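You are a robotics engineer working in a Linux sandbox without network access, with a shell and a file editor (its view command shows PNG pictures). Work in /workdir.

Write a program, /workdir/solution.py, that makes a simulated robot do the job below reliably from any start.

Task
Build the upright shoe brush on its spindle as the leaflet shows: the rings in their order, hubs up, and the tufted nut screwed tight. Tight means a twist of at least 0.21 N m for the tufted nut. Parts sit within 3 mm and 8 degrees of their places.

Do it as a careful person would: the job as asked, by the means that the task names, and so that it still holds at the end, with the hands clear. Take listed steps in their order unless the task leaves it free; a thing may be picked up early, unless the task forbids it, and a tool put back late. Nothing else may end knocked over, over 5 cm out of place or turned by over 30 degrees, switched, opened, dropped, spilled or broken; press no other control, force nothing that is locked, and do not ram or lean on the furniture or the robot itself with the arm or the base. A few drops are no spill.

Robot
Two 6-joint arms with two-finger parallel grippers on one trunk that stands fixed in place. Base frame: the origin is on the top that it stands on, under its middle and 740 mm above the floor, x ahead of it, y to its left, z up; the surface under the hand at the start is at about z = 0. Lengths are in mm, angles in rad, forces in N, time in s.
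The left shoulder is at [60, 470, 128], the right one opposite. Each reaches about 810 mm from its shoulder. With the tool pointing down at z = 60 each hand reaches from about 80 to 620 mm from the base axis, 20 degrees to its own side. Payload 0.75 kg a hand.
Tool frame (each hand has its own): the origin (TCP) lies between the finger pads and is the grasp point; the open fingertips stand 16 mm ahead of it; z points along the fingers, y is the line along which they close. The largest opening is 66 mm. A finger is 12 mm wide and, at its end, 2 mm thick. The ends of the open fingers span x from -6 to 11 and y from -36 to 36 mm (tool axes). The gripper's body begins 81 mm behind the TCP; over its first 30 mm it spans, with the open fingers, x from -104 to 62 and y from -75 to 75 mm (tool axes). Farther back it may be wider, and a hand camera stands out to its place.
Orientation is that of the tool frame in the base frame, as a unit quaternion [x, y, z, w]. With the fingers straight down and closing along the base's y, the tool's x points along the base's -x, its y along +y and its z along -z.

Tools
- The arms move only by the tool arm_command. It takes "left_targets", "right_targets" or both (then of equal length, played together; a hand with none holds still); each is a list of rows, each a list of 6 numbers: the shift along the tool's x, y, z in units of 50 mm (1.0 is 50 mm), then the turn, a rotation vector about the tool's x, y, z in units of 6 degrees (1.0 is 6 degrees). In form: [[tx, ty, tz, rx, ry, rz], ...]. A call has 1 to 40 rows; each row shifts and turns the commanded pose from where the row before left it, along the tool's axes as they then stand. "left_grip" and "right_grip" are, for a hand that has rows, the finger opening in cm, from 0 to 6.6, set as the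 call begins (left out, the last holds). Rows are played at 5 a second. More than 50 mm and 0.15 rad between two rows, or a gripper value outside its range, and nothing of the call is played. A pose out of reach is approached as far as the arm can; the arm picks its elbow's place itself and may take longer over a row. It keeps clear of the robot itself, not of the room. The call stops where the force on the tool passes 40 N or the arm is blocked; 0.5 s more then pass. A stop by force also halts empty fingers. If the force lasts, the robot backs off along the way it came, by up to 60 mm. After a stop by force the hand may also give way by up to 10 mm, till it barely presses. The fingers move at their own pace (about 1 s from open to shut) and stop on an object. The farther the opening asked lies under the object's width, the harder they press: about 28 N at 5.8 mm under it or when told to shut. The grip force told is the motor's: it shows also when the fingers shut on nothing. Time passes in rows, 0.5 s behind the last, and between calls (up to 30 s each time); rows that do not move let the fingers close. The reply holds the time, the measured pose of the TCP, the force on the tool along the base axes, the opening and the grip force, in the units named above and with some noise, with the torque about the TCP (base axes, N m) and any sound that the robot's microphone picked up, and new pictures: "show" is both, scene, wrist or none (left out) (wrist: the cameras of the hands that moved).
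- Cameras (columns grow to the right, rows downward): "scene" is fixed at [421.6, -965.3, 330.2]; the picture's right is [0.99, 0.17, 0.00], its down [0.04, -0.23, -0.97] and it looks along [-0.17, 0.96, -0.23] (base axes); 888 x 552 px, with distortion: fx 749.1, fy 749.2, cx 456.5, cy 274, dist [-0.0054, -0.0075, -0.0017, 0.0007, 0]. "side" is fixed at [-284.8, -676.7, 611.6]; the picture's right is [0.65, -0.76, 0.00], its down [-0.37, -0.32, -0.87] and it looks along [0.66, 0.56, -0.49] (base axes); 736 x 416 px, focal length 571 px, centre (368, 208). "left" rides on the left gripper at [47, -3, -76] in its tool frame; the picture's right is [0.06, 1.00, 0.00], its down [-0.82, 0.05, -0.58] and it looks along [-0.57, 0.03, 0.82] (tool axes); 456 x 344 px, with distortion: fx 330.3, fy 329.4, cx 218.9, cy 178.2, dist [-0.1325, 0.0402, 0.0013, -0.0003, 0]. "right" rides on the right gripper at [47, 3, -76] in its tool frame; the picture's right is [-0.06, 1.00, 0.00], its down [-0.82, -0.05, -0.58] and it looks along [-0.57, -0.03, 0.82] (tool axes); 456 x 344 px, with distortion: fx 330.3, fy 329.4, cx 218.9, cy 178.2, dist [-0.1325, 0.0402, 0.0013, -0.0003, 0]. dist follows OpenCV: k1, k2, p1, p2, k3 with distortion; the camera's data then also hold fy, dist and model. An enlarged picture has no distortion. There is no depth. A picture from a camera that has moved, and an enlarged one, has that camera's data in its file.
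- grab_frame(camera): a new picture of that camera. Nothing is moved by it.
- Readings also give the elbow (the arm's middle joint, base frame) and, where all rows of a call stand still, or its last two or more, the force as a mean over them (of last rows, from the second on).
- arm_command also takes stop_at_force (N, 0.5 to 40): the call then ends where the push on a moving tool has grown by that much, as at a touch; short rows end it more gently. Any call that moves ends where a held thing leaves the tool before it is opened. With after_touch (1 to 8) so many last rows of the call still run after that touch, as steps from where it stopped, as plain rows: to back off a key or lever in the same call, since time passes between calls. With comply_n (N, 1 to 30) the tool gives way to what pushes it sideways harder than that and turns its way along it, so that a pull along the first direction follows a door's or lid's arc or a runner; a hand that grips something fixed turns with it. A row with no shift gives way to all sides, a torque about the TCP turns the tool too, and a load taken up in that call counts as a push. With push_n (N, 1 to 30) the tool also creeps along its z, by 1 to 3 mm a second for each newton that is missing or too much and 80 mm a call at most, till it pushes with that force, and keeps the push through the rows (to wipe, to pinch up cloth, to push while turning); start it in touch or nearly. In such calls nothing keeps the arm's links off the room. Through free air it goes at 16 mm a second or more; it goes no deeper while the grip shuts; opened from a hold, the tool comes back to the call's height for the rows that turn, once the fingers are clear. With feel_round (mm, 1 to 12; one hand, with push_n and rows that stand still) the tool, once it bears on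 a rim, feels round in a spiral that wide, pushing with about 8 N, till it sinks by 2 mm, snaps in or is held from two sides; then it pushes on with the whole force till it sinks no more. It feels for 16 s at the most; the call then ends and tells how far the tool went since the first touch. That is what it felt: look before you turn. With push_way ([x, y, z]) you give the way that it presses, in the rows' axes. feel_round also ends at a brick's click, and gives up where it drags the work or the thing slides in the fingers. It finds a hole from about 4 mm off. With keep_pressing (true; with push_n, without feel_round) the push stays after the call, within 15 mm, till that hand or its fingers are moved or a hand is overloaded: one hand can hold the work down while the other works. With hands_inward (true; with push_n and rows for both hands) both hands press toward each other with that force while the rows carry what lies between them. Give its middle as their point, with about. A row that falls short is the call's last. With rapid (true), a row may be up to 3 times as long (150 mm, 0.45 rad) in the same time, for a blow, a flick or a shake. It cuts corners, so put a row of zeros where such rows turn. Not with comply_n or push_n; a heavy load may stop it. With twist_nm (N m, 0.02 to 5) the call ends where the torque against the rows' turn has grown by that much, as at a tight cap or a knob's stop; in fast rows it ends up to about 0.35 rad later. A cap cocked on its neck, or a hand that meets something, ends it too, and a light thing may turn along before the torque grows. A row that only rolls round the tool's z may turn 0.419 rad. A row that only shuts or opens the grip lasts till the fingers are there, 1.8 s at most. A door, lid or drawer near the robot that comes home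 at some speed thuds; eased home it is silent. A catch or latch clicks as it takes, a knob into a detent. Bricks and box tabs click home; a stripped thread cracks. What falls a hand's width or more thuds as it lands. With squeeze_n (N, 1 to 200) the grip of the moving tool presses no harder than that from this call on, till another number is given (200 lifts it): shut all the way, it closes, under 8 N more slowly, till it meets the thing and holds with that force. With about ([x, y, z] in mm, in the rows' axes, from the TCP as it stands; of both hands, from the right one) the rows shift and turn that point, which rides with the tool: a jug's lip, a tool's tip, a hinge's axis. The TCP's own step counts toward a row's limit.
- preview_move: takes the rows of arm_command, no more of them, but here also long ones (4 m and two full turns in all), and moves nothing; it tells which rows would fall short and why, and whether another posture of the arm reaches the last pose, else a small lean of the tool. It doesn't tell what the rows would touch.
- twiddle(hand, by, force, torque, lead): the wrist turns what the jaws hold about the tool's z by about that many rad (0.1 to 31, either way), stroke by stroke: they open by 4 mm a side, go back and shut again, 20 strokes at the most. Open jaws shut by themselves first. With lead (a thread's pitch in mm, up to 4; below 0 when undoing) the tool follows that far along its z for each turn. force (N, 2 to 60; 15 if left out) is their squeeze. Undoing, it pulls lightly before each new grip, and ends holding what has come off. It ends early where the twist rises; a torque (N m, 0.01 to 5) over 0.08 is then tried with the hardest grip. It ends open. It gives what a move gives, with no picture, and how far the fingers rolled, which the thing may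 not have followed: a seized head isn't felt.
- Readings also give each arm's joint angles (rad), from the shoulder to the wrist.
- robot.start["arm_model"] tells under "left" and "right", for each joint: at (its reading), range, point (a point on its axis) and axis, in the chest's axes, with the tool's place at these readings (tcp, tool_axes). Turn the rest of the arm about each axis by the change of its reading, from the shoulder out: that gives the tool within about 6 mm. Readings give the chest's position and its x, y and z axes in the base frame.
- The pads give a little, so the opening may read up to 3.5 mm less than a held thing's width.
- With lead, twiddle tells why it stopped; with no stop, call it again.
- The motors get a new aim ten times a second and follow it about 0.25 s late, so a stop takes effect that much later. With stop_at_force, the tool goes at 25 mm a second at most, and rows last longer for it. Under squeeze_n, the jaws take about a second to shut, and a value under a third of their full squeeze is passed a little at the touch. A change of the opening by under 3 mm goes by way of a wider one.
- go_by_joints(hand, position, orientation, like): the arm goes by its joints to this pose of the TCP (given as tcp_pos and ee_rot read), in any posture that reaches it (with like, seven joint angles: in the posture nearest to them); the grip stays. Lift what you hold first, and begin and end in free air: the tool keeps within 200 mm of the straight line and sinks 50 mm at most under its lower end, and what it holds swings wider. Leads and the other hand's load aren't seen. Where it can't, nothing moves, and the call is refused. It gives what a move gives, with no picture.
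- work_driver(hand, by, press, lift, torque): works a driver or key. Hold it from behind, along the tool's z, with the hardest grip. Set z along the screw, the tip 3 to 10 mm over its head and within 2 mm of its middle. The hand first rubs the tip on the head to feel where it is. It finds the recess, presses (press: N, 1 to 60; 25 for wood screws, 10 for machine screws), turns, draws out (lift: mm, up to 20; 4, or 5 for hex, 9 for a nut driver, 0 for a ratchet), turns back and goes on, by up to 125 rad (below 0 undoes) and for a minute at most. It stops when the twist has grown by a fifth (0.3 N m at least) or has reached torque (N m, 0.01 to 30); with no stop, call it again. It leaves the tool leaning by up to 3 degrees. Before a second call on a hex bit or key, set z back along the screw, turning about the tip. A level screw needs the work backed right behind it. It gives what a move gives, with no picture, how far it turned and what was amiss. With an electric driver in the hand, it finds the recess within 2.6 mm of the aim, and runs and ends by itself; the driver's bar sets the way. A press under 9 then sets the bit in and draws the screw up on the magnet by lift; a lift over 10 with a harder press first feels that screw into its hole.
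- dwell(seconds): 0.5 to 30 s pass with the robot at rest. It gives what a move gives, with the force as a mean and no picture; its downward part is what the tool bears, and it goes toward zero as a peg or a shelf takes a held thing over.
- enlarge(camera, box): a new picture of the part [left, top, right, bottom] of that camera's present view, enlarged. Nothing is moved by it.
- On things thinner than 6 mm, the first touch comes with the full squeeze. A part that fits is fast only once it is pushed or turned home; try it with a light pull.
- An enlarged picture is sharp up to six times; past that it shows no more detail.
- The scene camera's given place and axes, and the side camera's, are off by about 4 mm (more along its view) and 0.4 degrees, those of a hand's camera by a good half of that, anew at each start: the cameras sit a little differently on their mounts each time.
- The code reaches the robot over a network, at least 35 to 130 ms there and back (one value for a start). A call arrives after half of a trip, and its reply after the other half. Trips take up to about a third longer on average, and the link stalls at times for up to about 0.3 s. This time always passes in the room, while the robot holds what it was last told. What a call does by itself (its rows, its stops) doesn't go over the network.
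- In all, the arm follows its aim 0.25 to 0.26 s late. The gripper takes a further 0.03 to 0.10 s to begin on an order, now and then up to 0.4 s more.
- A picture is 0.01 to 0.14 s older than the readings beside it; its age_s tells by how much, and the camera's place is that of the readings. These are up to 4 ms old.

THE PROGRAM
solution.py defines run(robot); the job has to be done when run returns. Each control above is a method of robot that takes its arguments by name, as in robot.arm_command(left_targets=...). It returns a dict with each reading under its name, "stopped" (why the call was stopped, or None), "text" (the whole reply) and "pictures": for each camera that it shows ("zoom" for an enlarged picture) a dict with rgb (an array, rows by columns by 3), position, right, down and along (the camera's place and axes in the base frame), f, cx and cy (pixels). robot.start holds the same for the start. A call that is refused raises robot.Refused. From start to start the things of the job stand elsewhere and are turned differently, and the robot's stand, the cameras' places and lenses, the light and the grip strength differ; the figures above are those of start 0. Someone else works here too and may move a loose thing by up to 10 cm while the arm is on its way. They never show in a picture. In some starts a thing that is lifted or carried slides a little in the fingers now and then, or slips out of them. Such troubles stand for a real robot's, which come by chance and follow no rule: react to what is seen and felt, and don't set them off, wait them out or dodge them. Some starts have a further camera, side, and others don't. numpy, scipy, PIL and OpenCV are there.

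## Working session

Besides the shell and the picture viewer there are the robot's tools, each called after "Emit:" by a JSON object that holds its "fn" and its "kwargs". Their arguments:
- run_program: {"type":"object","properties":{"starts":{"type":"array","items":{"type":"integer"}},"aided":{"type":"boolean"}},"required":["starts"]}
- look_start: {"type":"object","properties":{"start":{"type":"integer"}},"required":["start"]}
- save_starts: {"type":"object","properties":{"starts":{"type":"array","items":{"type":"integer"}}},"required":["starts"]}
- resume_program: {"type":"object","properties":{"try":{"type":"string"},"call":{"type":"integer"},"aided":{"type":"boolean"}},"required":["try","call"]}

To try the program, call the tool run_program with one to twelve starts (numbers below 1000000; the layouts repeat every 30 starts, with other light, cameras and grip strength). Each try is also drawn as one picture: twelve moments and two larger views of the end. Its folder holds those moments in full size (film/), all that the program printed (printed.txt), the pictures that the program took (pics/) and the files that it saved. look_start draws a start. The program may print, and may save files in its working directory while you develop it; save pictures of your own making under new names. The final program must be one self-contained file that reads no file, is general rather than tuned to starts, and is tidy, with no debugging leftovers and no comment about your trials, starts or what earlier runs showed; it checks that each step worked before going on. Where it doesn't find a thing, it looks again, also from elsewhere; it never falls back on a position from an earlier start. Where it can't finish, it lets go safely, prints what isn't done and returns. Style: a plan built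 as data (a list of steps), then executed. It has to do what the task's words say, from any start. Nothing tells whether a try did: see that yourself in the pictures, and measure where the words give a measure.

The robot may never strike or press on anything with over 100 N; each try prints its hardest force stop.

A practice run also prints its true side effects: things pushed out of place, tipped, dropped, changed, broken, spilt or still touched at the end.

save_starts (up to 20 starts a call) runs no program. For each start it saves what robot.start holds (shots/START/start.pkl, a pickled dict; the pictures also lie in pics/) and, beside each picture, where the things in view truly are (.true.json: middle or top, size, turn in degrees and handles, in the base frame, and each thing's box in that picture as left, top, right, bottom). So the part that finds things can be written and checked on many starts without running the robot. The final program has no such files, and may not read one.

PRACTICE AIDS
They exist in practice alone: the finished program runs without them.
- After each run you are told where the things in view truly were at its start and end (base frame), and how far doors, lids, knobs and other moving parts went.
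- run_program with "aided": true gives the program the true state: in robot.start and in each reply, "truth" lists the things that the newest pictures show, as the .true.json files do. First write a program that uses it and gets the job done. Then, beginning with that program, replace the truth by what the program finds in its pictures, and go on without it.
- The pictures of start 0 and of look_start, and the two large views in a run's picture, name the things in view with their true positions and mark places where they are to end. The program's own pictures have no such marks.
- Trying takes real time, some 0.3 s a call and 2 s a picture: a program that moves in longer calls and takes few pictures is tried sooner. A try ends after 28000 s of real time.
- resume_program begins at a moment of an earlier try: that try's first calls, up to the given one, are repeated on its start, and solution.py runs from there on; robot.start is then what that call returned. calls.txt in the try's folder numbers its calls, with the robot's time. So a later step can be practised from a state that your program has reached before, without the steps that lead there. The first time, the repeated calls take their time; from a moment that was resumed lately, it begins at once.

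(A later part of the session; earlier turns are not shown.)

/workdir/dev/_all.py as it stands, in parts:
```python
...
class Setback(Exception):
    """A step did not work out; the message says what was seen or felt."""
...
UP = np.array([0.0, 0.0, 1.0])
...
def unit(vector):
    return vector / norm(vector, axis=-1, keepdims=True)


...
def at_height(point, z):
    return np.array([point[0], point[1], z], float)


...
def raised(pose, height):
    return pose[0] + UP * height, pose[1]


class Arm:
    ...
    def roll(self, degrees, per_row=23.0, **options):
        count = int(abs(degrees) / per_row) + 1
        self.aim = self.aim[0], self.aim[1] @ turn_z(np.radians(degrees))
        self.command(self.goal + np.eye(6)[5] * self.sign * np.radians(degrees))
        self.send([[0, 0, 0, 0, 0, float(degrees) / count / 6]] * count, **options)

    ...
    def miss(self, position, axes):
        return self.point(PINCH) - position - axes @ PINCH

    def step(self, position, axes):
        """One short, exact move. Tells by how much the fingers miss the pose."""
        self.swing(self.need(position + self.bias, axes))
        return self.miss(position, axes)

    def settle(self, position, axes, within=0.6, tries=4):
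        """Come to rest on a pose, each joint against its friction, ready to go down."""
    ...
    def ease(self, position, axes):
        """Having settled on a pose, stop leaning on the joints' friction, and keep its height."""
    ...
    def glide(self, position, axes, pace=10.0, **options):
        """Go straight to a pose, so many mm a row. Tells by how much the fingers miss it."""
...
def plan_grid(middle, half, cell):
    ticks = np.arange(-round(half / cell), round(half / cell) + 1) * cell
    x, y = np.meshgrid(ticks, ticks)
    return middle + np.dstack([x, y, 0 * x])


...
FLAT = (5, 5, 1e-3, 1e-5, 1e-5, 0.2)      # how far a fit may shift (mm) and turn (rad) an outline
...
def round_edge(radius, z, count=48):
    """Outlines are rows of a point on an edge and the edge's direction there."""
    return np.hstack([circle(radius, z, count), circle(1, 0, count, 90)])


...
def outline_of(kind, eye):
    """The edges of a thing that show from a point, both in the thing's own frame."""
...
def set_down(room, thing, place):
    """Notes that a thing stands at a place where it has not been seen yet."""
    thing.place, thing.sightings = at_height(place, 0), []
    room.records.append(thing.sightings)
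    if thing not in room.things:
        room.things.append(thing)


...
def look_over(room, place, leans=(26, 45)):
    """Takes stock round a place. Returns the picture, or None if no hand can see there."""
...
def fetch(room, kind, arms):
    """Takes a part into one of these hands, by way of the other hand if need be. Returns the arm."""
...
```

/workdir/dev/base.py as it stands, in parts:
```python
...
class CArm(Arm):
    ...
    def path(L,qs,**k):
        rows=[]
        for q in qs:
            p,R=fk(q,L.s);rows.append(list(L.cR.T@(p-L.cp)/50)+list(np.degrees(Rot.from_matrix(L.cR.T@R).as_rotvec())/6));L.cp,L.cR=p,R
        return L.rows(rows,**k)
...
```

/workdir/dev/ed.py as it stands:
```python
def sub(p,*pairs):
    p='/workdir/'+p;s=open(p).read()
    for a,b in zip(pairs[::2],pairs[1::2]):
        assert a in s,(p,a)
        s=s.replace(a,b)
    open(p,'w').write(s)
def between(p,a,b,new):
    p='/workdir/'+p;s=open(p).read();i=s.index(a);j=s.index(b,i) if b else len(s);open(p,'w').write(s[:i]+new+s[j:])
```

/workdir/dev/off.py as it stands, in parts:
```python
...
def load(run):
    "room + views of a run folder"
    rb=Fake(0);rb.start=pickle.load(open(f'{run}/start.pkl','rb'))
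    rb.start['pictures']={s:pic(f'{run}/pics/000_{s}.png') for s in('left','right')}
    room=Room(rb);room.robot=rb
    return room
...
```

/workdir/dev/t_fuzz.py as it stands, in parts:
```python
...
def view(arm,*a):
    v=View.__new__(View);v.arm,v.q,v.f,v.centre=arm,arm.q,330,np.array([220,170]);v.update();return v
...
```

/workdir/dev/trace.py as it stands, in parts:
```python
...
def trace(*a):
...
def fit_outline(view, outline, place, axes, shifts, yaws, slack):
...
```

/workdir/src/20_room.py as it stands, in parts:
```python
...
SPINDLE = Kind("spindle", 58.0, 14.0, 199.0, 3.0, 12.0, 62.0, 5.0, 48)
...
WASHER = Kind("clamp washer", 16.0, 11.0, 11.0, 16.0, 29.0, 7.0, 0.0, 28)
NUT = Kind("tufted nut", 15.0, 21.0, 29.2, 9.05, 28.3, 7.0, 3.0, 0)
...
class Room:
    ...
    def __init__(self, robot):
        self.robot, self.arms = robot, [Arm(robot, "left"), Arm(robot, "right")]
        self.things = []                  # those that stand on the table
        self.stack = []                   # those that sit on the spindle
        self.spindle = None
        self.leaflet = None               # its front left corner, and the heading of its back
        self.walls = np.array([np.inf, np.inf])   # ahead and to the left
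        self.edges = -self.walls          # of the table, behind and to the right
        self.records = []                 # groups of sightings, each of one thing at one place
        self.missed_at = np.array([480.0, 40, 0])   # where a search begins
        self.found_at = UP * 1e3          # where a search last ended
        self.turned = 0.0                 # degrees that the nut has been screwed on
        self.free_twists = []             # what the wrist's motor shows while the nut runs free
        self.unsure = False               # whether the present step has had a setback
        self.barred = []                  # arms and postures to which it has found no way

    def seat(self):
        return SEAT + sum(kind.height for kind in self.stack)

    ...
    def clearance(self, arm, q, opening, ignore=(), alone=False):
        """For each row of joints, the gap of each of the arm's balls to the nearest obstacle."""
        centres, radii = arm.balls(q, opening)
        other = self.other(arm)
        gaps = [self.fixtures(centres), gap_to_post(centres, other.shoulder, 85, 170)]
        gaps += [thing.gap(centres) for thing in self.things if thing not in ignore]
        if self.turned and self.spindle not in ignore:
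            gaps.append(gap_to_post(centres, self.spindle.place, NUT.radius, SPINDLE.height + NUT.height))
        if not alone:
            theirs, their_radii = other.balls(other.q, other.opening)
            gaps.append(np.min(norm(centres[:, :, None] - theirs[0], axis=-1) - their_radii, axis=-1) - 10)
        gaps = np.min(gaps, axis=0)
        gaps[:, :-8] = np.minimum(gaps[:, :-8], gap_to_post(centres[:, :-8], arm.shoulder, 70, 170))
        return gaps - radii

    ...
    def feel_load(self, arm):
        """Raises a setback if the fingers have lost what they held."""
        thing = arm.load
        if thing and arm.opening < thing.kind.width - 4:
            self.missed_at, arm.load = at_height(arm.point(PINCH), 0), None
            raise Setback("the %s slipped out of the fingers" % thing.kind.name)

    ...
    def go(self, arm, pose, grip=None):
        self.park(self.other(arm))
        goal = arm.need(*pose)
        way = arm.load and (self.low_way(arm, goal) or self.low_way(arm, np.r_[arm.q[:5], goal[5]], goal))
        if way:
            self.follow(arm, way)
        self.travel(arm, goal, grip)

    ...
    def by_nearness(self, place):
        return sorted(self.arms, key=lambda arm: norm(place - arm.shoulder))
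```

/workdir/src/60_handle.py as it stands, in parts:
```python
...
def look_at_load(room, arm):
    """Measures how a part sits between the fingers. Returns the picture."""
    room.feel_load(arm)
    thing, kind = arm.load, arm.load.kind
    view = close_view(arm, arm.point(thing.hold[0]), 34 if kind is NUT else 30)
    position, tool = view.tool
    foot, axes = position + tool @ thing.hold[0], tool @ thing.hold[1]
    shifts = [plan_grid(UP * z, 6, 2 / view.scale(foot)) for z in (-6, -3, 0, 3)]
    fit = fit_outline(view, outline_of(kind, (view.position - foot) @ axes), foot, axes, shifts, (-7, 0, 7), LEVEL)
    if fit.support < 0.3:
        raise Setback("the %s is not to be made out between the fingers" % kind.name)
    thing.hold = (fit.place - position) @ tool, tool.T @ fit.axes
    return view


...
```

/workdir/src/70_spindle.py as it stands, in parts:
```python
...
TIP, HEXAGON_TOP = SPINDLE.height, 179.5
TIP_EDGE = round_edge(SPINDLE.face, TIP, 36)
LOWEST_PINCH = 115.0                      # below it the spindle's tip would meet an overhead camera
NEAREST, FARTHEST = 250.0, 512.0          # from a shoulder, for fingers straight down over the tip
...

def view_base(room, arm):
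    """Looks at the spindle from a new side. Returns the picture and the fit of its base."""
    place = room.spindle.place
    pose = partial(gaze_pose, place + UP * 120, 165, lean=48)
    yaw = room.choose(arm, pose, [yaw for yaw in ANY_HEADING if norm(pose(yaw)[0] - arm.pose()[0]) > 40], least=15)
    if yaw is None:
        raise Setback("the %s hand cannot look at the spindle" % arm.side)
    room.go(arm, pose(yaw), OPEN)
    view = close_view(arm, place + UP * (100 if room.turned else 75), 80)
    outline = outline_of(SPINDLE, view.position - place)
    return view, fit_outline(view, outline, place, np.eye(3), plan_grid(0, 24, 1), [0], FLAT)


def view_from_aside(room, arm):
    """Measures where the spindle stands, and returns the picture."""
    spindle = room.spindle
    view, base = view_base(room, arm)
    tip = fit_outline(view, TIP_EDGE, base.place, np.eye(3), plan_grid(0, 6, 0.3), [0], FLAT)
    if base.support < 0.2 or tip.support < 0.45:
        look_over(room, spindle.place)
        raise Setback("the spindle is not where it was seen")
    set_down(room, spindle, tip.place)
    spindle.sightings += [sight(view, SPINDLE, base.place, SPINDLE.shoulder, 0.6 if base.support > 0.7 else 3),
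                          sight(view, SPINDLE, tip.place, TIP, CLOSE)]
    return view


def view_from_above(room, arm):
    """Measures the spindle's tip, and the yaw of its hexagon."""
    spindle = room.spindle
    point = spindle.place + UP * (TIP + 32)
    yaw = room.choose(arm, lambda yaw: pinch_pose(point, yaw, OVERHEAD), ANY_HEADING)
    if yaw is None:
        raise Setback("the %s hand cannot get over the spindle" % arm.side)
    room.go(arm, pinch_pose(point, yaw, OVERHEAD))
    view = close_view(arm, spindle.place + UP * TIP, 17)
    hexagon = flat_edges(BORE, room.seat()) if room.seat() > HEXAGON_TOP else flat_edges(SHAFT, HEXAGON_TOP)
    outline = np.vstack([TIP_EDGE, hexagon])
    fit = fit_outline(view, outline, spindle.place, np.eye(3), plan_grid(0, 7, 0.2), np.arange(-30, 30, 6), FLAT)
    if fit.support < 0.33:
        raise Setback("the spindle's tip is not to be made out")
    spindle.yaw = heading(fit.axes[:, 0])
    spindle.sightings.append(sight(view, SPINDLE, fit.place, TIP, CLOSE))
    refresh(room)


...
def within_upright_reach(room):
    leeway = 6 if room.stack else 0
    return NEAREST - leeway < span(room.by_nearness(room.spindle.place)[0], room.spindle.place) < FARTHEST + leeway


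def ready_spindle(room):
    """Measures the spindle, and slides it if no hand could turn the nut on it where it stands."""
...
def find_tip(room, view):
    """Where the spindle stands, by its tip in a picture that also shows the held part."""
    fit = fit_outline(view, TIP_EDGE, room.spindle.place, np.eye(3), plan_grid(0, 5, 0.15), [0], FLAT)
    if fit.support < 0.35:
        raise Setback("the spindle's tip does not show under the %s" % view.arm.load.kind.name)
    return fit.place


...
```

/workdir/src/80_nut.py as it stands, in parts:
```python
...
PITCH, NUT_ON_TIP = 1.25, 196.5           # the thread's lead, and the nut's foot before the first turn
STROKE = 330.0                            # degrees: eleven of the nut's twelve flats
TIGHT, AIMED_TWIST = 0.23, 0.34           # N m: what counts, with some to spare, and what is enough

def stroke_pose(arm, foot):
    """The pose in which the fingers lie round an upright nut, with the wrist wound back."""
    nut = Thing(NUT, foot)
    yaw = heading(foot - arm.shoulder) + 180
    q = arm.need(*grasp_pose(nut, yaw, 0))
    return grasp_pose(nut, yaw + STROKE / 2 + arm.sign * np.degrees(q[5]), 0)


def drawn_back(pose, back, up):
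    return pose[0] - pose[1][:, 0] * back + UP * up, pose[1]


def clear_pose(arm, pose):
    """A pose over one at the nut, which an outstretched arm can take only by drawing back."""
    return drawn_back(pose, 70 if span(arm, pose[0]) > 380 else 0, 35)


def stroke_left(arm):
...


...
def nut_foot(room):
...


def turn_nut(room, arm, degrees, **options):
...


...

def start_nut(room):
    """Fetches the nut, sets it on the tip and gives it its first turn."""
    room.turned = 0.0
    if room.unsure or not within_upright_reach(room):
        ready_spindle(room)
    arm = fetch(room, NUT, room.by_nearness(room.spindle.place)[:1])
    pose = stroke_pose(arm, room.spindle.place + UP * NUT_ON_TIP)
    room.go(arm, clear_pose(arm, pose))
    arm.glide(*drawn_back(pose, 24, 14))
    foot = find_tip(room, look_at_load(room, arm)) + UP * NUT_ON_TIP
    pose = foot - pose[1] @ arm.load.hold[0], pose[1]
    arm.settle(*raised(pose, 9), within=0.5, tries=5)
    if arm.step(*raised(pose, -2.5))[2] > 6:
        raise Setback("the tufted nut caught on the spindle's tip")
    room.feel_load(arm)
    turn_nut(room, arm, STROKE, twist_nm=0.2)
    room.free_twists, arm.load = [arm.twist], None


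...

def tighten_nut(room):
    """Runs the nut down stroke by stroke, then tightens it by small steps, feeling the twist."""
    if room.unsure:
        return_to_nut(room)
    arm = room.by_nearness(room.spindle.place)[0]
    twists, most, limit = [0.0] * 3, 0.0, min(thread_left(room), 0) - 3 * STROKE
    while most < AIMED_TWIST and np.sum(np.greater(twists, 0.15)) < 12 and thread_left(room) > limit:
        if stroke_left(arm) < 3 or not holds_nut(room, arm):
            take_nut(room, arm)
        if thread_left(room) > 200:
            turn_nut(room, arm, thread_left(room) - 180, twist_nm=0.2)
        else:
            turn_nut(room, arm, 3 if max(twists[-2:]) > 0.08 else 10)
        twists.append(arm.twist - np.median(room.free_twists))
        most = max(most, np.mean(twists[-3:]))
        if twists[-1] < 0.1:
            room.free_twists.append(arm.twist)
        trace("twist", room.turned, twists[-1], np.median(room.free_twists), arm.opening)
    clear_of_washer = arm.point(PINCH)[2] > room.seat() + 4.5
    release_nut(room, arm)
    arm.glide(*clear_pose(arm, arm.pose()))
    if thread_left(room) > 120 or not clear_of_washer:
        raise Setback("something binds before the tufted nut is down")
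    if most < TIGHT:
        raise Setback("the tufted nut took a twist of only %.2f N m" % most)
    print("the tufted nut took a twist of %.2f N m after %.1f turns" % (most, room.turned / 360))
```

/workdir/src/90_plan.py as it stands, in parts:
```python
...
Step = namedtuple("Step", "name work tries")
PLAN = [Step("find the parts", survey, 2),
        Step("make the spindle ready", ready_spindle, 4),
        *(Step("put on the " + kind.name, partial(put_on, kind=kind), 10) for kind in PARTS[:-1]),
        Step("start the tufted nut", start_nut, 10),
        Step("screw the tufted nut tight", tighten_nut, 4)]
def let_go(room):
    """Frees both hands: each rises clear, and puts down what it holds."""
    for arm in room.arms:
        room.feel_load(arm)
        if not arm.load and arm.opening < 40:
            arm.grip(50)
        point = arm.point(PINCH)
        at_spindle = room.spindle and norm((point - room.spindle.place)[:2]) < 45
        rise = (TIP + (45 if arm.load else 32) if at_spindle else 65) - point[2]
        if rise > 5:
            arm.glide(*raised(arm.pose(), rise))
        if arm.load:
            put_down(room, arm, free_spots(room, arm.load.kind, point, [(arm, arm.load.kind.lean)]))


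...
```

```bash
cd /workdir; python - <<'E'
import sys,re; sys.path.insert(0,'dev')
from ed import *
between('src/80_nut.py','def start_nut','def tighten_nut','''def offer_nut(room, arm):
    """Sets the held nut on the tip and turns it once. Tells whether it then withstands a light pull."""
    pose = stroke_pose(arm, room.spindle.place + UP * NUT_ON_TIP)
    arm.glide(*drawn_back(pose, 24, 14))
    set_down(room, room.spindle, find_tip(room, look_at_load(room, arm)))
    pose = room.spindle.place + UP * NUT_ON_TIP - pose[1] @ arm.load.hold[0], pose[1]
    arm.settle(*raised(pose, 9), within=0.5, tries=5)
    if arm.step(*raised(pose, -2.5))[2] > 8:
        raise Setback("the tufted nut caught on the spindle's tip")
    room.turned = 0.0
    turn_nut(room, arm, STROKE, twist_nm=0.2)
    room.free_twists, rest = [arm.twist], arm.pose()
    fast = arm.step(*raised(rest, PULL))[2] < -PULL / 2
    trace("pull", arm.miss(*rest)[2], arm.miss(*pose)[2] - arm.miss(*rest)[2], fast)
    room.feel_load(arm)
    if fast:
        arm.ease(*rest)
    else:
        arm.step(*raised(rest, 14))
        arm.roll(stroke_left(arm) - STROKE)
    return fast


def start_nut(room):
    """Fetches the nut, and does not let go of it until it has taken the thread."""
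    room.nut_on = False
    if room.unsure or not within_upright_reach(room):
        ready_spindle(room)
    arm = fetch(room, NUT, room.by_nearness(room.spindle.place)[:1])
    room.go(arm, clear_pose(arm, stroke_pose(arm, room.spindle.place + UP * NUT_ON_TIP)))
    if not any(offer_nut(room, arm) for _ in range(3)):
        raise Setback("the tufted nut does not take the thread")
    room.nut_on, arm.load = True, None


def return_to_nut(room):
    """Brings the open fingers back round the nut, or starts it anew if it is not on the spindle."""
    arm = room.by_nearness(room.spindle.place)[0]
    _, base, top = view_spindle(room, arm)
    if top.support > 0.62:
        return start_nut(room)
    if base.support < 0.2:
        look_over(room, room.spindle.place)
        raise Setback("the spindle is not where it was seen")
    set_down(room, room.spindle, base.place)
    pose = stroke_pose(arm, nut_foot(room) + UP * 6)
    room.go(arm, clear_pose(arm, pose))
    arm.glide(*pose)


''')
sub('src/80_nut.py','TIGHT, AIMED','PULL = 5.0                                # mm that the soft arm is told to rise, for a light pull\nTIGHT, AIMED')
sub('src/20_room.py','if self.turned and','if self.nut_on and','        self.turned = 0.0  ','        self.nut_on = False\n        self.turned = 0.0  ')
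sub('src/60_handle.py','34 if kind is NUT','40 if kind is NUT')
sub('src/70_spindle.py','''def view_base(room, arm):
    """Looks at the spindle from a new side. Returns the picture and the fit of its base."""''','''def top_edges(room):
    """The outline of the spindle's tip, and of the washer round it once that is on."""
    tip = round_edge(SPINDLE.face, TIP, 36)
    return np.vstack([tip, round_edge(WASHER.face, room.seat(), 72)]) if WASHER in room.stack else tip


def view_spindle(room, arm):
    """Looks at the spindle from a new side. Returns the picture and the fits of its base and top."""''',
'(100 if room.turned else 75)','(100 if WASHER in room.stack else 75)',
'''    outline = outline_of(SPINDLE, view.position - place)
    return view, fit_outline(view, outline, place, np.eye(3), plan_grid(0, 24, 1), [0], FLAT)
''','''    base = fit_outline(view, outline_of(SPINDLE, view.position - place), place, np.eye(3), plan_grid(0, 24, 1), [0], FLAT)
    return view, base, fit_outline(view, top_edges(room), base.place, np.eye(3), plan_grid(0, 6, 0.3), [0], FLAT)
''','''    view, base = view_base(room, arm)
    tip = fit_outline(view, TIP_EDGE, base.place, np.eye(3), plan_grid(0, 6, 0.3), [0], FLAT)
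''','''    view, base, tip = view_spindle(room, arm)
''','UP * TIP, 17)','UP * TIP, 30 if WASHER in room.stack else 17)','if room.seat() > HEXAGON_TOP else flat','if WASHER in room.stack else flat',
'np.vstack([TIP_EDGE, hexagon])','np.vstack([top_edges(room), hexagon])','fit_outline(view, TIP_EDGE, room.spindle.place, np.eye(3), plan_grid(0, 5, 0.15)','fit_outline(view, top_edges(room), room.spindle.place, np.eye(3), plan_grid(0, 6, 0.15)',
'TIP_EDGE = round_edge(SPINDLE.face, TIP, 36)\n','')
sub('src/90_plan.py','''        if not arm.load and arm.opening < 40:
''','''        if not arm.load and 5 < arm.opening < 40:   # shut fingers may stick in a bore, so they stay shut
''')
E
cat > dev/x_nut.py <<'E'

# experiment: offers the nut several times on a bare spindle
def top_edges(room): return round_edge(SPINDLE.face, TIP, 36)
_ft, _I = find_tip, dict(off=0)
def find_tip(room, view): return _ft(room, view) + _I['off']
def _offers(room):
    arm = fetch(room, NUT, room.by_nearness(room.spindle.place)[:1])
    room.go(arm, clear_pose(arm, stroke_pose(arm, room.spindle.place + UP * NUT_ON_TIP)))
    out = unit(at_height(room.spindle.place - arm.shoulder, 0))
    for off in (0, 0, 1.0, -1.0, 4.0, 0):
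        _I['off'] = out * off; trace('UPSET', off)
        if offer_nut(room, arm):
            arm.roll(stroke_left(arm) - STROKE - 6); m = arm.step(*raised(arm.pose(), 6)); arm.step(*raised(arm.pose(), 8))
        room.spindle.place = room.spindle.place - _I['off']
PLAN[2:] = [Step("offers", _offers, 2)]
E
dev/build.sh dev/trace.py dev/x_nut.py; python dev/lint.py; grep -n "TIP_EDGE\|view_base" src/*
```

```text
1863 solution.py
```

Emit:
{"fn": "run_program", "kwargs": {"starts": [29,21,27,8,4], "aided": true}}

```text
start 29: the program ran to its end; ended at 182 s after 137 calls; force stops 0; side effects: ub nut is still touched; picture: runs/032_start29/film.png
truly, at the start (base frame, mm): brush spindle middle [275.0, 5.0, 100.0], turned -90.0 degrees; drive collar middle [97.0, 8.0, 7.0], turned 145.0 degrees; stiff brush ring middle [274.0, -332.0, 12.0], turned 149.0 degrees; fibre brush ring middle [206.0, -117.0, 12.0], turned -174.0 degrees; stiff brush ring middle [318.0, 250.0, 12.0], turned 109.0 degrees; soft brush ring middle [408.0, 64.0, 12.0], turned 94.0 degrees; fibre brush ring middle [181.0, -203.0, 12.0], turned 80.0 degrees; soft brush ring middle [210.0, 143.0, 12.0], turned -106.0 degrees; clamp washer middle [289.0, 160.0, 6.0], turned 84.0 degrees; tufted nut middle [164.0, -52.0, 16.0], turned 77.0 degrees; leaflet middle [483.0, -237.0, 133.0], turned -99.0 degrees
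truly, at the end (base frame, mm): brush spindle middle [270.0, 9.0, 100.0], turned -93.0 degrees; drive collar middle [97.0, 8.0, 7.0], turned 145.0 degrees; stiff brush ring middle [274.0, -332.0, 12.0], turned 149.0 degrees; fibre brush ring middle [206.0, -117.0, 12.0], turned -174.0 degrees; stiff brush ring middle [318.0, 250.0, 12.0], turned 109.0 degrees; soft brush ring middle [408.0, 64.0, 12.0], turned 94.0 degrees; fibre brush ring middle [181.0, -203.0, 12.0], turned 80.0 degrees; soft brush ring middle [210.0, 143.0, 12.0], turned -106.0 degrees; clamp washer middle [289.0, 160.0, 6.0], turned 84.0 degrees; tufted nut middle [269.0, 10.0, 231.0], turned 121.0 degrees; leaflet middle [483.0, -237.0, 133.0], turned -99.0 degrees
clearing the hands: the left hand cannot reach [270.  11. 259.]

start 21: the program ran to its end; ended at 196 s after 144 calls; force stops 0; side effects: none; picture: runs/032_start21/film.png
truly, at the start (base frame, mm): brush spindle middle [288.0, -77.0, 100.0], turned 93.0 degrees; drive collar middle [130.0, -102.0, 7.0], turned 143.0 degrees; stiff brush ring middle [341.0, -336.0, 12.0], turned -88.0 degrees; fibre brush ring middle [363.0, 74.0, 12.0], turned -109.0 degrees; stiff brush ring middle [152.0, 229.0, 12.0], turned -15.0 degrees; soft brush ring middle [447.0, -7.0, 12.0], turned -94.0 degrees; fibre brush ring middle [261.0, -277.0, 12.0], turned -21.0 degrees; soft brush ring middle [307.0, 161.0, 12.0], turned -14.0 degrees; clamp washer middle [259.0, -176.0, 6.0], turned -24.0 degrees; tufted nut middle [54.0, -206.0, 16.0], turned 44.0 degrees; leaflet middle [531.0, -303.0, 133.0], turned -99.0 degrees
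truly, at the end (base frame, mm): brush spindle middle [280.0, -77.0, 100.0], turned 100.0 degrees; drive collar middle [130.0, -102.0, 7.0], turned 143.0 degrees; stiff brush ring middle [341.0, -336.0, 12.0], turned -88.0 degrees; fibre brush ring middle [363.0, 74.0, 12.0], turned -109.0 degrees; stiff brush ring middle [152.0, 229.0, 12.0], turned -15.0 degrees; soft brush ring middle [447.0, -7.0, 12.0], turned -94.0 degrees; fibre brush ring middle [261.0, -277.0, 12.0], turned -21.0 degrees; soft brush ring middle [307.0, 161.0, 12.0], turned -14.0 degrees; clamp washer middle [259.0, -176.0, 6.0], turned -24.0 degrees; tufted nut middle [154.0, 27.0, 16.0], turned -59.0 degrees; leaflet middle [531.0, -303.0, 133.0], turned -99.0 degrees

start 27: the program ran to its end; ended at 223 s after 157 calls; force stops 0; side effects: none; picture: runs/032_start27/film.png
truly, at the start (base frame, mm): brush spindle middle [87.0, -157.0, 100.0], turned -17.0 degrees; drive collar middle [280.0, 18.0, 7.0], turned -75.0 degrees; stiff brush ring middle [335.0, -218.0, 12.0], turned -178.0 degrees; fibre brush ring middle [331.0, 232.0, 12.0], turned 74.0 degrees; stiff brush ring middle [443.0, 181.0, 12.0], turned -49.0 degrees; soft brush ring middle [235.0, 98.0, 12.0], turned 4.0 degrees; fibre brush ring middle [245.0, -119.0, 12.0], turned -1.0 degrees; soft brush ring middle [151.0, 162.0, 12.0], turned 36.0 degrees; clamp washer middle [566.0, 154.0, 6.0], turned 106.0 degrees; tufted nut middle [338.0, 309.0, 16.0], turned -159.0 degrees; leaflet middle [521.0, -172.0, 133.0], turned -97.0 degrees
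truly, at the end (base frame, mm): brush spindle middle [87.0, -157.0, 100.0], turned -17.0 degrees; drive collar middle [280.0, 18.0, 7.0], turned -75.0 degrees; stiff brush ring middle [335.0, -218.0, 12.0], turned -178.0 degrees; fibre brush ring middle [331.0, 232.0, 12.0], turned 74.0 degrees; stiff brush ring middle [443.0, 181.0, 12.0], turned -49.0 degrees; soft brush ring middle [235.0, 98.0, 12.0], turned 4.0 degrees; fibre brush ring middle [245.0, -119.0, 12.0], turned -1.0 degrees; soft brush ring middle [151.0, 162.0, 12.0], turned 36.0 degrees; clamp washer middle [566.0, 154.0, 6.0], turned 106.0 degrees; tufted nut middle [184.0, -19.0, 16.0], turned 105.0 degrees; leaflet middle [521.0, -172.0, 133.0], turned -97.0 degrees
offers: the tufted nut is not where it was seen

start 8: the program ran to its end; ended at 253 s after 164 calls; force stops 0; side effects: none; picture: runs/032_start8/film.png
truly, at the start (base frame, mm): brush spindle middle [109.0, 278.0, 100.0], turned -147.0 degrees; drive collar middle [144.0, -207.0, 7.0], turned 149.0 degrees; stiff brush ring middle [253.0, -338.0, 12.0], turned -54.0 degrees; fibre brush ring middle [281.0, 45.0, 12.0], turned -16.0 degrees; stiff brush ring middle [298.0, 142.0, 12.0], turned 161.0 degrees; soft brush ring middle [103.0, -29.0, 12.0], turned -166.0 degrees; fibre brush ring middle [119.0, -316.0, 12.0], turned -162.0 degrees; soft brush ring middle [334.0, 265.0, 12.0], turned -65.0 degrees; clamp washer middle [218.0, -88.0, 6.0], turned 25.0 degrees; tufted nut middle [43.0, -223.0, 16.0], turned 151.0 degrees; leaflet middle [427.0, -275.0, 133.0], turned -95.0 degrees
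truly, at the end (base frame, mm): brush spindle middle [125.0, 209.0, 100.0], turned -149.0 degrees; drive collar middle [144.0, -207.0, 7.0], turned 149.0 degrees; stiff brush ring middle [253.0, -338.0, 12.0], turned -54.0 degrees; fibre brush ring middle [281.0, 45.0, 12.0], turned -16.0 degrees; stiff brush ring middle [298.0, 142.0, 12.0], turned 161.0 degrees; soft brush ring middle [103.0, -29.0, 12.0], turned -166.0 degrees; fibre brush ring middle [119.0, -316.0, 12.0], turned -162.0 degrees; soft brush ring middle [334.0, 265.0, 12.0], turned -65.0 degrees; clamp washer middle [218.0, -88.0, 6.0], turned 25.0 degrees; tufted nut middle [162.0, 59.0, 16.0], turned 15.0 degrees; leaflet middle [427.0, -275.0, 133.0], turned -95.0 degrees

start 4: the program ran to its end; ended at 282 s after 200 calls; force stops 0; side effects: none; picture: runs/032_start4/film.png
truly, at the start (base frame, mm): brush spindle middle [310.0, 53.0, 100.0], turned -84.0 degrees; drive collar middle [217.0, -266.0, 7.0], turned -95.0 degrees; stiff brush ring middle [280.0, -76.0, 12.0], turned -112.0 degrees; fibre brush ring middle [276.0, 259.0, 12.0], turned 2.0 degrees; stiff brush ring middle [151.0, 296.0, 12.0], turned -175.0 degrees; soft brush ring middle [143.0, 41.0, 12.0], turned 30.0 degrees; fibre brush ring middle [307.0, -236.0, 12.0], turned 178.0 degrees; soft brush ring middle [448.0, 316.0, 12.0], turned -42.0 degrees; clamp washer middle [346.0, 220.0, 6.0], turned -58.0 degrees; tufted nut middle [416.0, 79.0, 16.0], turned -108.0 degrees; leaflet middle [539.0, -209.0, 133.0], turned -99.0 degrees
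truly, at the end (base frame, mm): brush spindle middle [296.0, 54.0, 100.0], turned -98.0 degrees; drive collar middle [217.0, -266.0, 7.0], turned -95.0 degrees; stiff brush ring middle [280.0, -76.0, 12.0], turned -112.0 degrees; fibre brush ring middle [276.0, 259.0, 12.0], turned 2.0 degrees; stiff brush ring middle [151.0, 296.0, 12.0], turned -175.0 degrees; soft brush ring middle [143.0, 41.0, 12.0], turned 30.0 degrees; fibre brush ring middle [307.0, -236.0, 12.0], turned 178.0 degrees; soft brush ring middle [448.0, 316.0, 12.0], turned -42.0 degrees; clamp washer middle [346.0, 220.0, 6.0], turned -58.0 degrees; tufted nut middle [196.0, 175.0, 16.0], turned 45.0 degrees; leaflet middle [539.0, -209.0, 133.0], turned -99.0 degrees
offers: the spindle's tip does not show under the tufted nut
```

```bash
cd /workdir && wc -l src/*.py && cat src/80_nut.py
```

```text
   10 src/00_head.py
  368 src/10_core.py
  208 src/20_room.py
  221 src/30_see.py
   58 src/40_calib.py
  108 src/50_stock.py
  136 src/60_handle.py
  209 src/65_fallen.py
  218 src/70_spindle.py
  155 src/80_nut.py
   55 src/90_plan.py
 1746 total


# ------------------------------------------------------------------ the nut

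PITCH, NUT_ON_TIP = 1.25, 196.5           # the thread's lead, and the nut's foot before the first turn
STROKE = 330.0                            # degrees: eleven of the nut's twelve flats
PULL = 5.0                                # mm that the soft arm is told to rise, for a light pull
TIGHT, AIMED_TWIST = 0.23, 0.34           # N m: what counts, with some to spare, and what is enough


def stroke_pose(arm, foot):
    """The pose in which the fingers lie round an upright nut, with the wrist wound back."""
    nut = Thing(NUT, foot)
    yaw = heading(foot - arm.shoulder) + 180
    q = arm.need(*grasp_pose(nut, yaw, 0))
    return grasp_pose(nut, yaw + STROKE / 2 + arm.sign * np.degrees(q[5]), 0)


def drawn_back(pose, back, up):
    return pose[0] - pose[1][:, 0] * back + UP * up, pose[1]


def clear_pose(arm, pose):
    """A pose over one at the nut, which an outstretched arm can take only by drawing back."""
    return drawn_back(pose, 70 if span(arm, pose[0]) > 380 else 0, 35)


def stroke_left(arm):
    return STROKE / 2 - arm.sign * np.degrees(arm.q[5])


def thread_left(room):
    """The degrees that the nut has yet to turn until it meets the washer."""
    return (NUT_ON_TIP - room.seat()) / PITCH * 360 - room.turned


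def nut_foot(room):
    return at_height(room.spindle.place, room.seat() + max(thread_left(room), 0) / 360 * PITCH)


def turn_nut(room, arm, degrees, **options):
    before = stroke_left(arm)
    arm.roll(min(degrees, before), **options)
    room.turned += before - stroke_left(arm)


def release_nut(room, arm):
    """Opens, winds the wrist back, and measures where the nut and the washer under it stand."""
    arm.grip(ajar(NUT))
    arm.roll(stroke_left(arm) - STROKE)
    foot = nut_foot(room)
    view = close_view(arm, foot + UP * 8, 32)
    rims = np.vstack([round_edge(WASHER.radius, room.seat() - foot[2] - depth, 72) for depth in (0, WASHER.height)])
    eye = view.position - foot
    outline = np.vstack([outline_of(NUT, eye), rims[faces(rims, eye / 1.5)]])
    fit = fit_outline(view, outline, foot, np.eye(3), plan_grid(0, 12, 0.35), [0], (5, 5, 0.3, 1e-5, 1e-5, 1e-5))
    if fit.support < 0.33:
        raise Setback("the tufted nut does not show on the spindle")
    set_down(room, room.spindle, fit.place)


def take_nut(room, arm):
    """Takes the nut anew by two flats, on the wrist's axis and well over the washer."""
    flats = heading(arm.pose()[1][:, 0])
    release_nut(room, arm)
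    foot = nut_foot(room) + UP * 3
    yaw = heading(stroke_pose(arm, foot)[1][:, 0])
    pose = grasp_pose(Thing(NUT, foot), yaw + wrap(flats - yaw + 11, 30) - 11, 0)
    arm.settle(*pose, within=0.6)
    arm.ease(*pose)
    arm.grip(0)
    if not holds_nut(room, arm):
        raise Setback("the fingers do not sit well on the tufted nut")


def holds_nut(room, arm):
    return abs(arm.opening - NUT.width) < 2 and arm.point(PINCH)[2] > room.seat() + 5.5 and not arm.stopped


def offer_nut(room, arm):
    """Sets the held nut on the tip and turns it once. Tells whether it then withstands a light pull."""
    pose = stroke_pose(arm, room.spindle.place + UP * NUT_ON_TIP)
    arm.glide(*drawn_back(pose, 24, 14))
    set_down(room, room.spindle, find_tip(room, look_at_load(room, arm)))
    pose = room.spindle.place + UP * NUT_ON_TIP - pose[1] @ arm.load.hold[0], pose[1]
    arm.settle(*raised(pose, 9), within=0.5, tries=5)
    if arm.step(*raised(pose, -2.5))[2] > 8:
        raise Setback("the tufted nut caught on the spindle's tip")
    room.turned = 0.0
    turn_nut(room, arm, STROKE, twist_nm=0.2)
    room.free_twists, rest = [arm.twist], arm.pose()
    fast = arm.step(*raised(rest, PULL))[2] < -PULL / 2
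    trace("pull", arm.miss(*rest)[2], arm.miss(*pose)[2] - arm.miss(*rest)[2], fast)
    room.feel_load(arm)
    if fast:
        arm.ease(*rest)
    else:
        arm.step(*raised(rest, 14))
        arm.roll(stroke_left(arm) - STROKE)
    return fast


def start_nut(room):
    """Fetches the nut, and does not let go of it until it has taken the thread."""
    room.nut_on = False
    if room.unsure or not within_upright_reach(room):
        ready_spindle(room)
    arm = fetch(room, NUT, room.by_nearness(room.spindle.place)[:1])
    room.go(arm, clear_pose(arm, stroke_pose(arm, room.spindle.place + UP * NUT_ON_TIP)))
    if not any(offer_nut(room, arm) for _ in range(3)):
        raise Setback("the tufted nut does not take the thread")
    room.nut_on, arm.load = True, None


def return_to_nut(room):
    """Brings the open fingers back round the nut, or starts it anew if it is not on the spindle."""
    arm = room.by_nearness(room.spindle.place)[0]
    _, base, top = view_spindle(room, arm)
    if top.support > 0.62:
        return start_nut(room)
    if base.support < 0.2:
        look_over(room, room.spindle.place)
        raise Setback("the spindle is not where it was seen")
    set_down(room, room.spindle, base.place)
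    pose = stroke_pose(arm, nut_foot(room) + UP * 6)
    room.go(arm, clear_pose(arm, pose))
    arm.glide(*pose)


def tighten_nut(room):
    """Runs the nut down stroke by stroke, then tightens it by small steps, feeling the twist."""
    if room.unsure:
        return_to_nut(room)
    arm = room.by_nearness(room.spindle.place)[0]
    twists, most, limit = [0.0] * 3, 0.0, min(thread_left(room), 0) - 3 * STROKE
    while most < AIMED_TWIST and np.sum(np.greater(twists, 0.15)) < 12 and thread_left(room) > limit:
        if stroke_left(arm) < 3 or not holds_nut(room, arm):
            take_nut(room, arm)
        if thread_left(room) > 200:
            turn_nut(room, arm, thread_left(room) - 180, twist_nm=0.2)
        else:
            turn_nut(room, arm, 3 if max(twists[-2:]) > 0.08 else 10)
        twists.append(arm.twist - np.median(room.free_twists))
        most = max(most, np.mean(twists[-3:]))
        if twists[-1] < 0.1:
            room.free_twists.append(arm.twist)
        trace("twist", room.turned, twists[-1], np.median(room.free_twists), arm.opening)
    clear_of_washer = arm.point(PINCH)[2] > room.seat() + 4.5
    release_nut(room, arm)
    arm.glide(*clear_pose(arm, arm.pose()))
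    if thread_left(room) > 120 or not clear_of_washer:
        raise Setback("something binds before the tufted nut is down")
    if most < TIGHT:
        raise Setback("the tufted nut took a twist of only %.2f N m" % most)
    print("the tufted nut took a twist of %.2f N m after %.1f turns" % (most, room.turned / 360))
```

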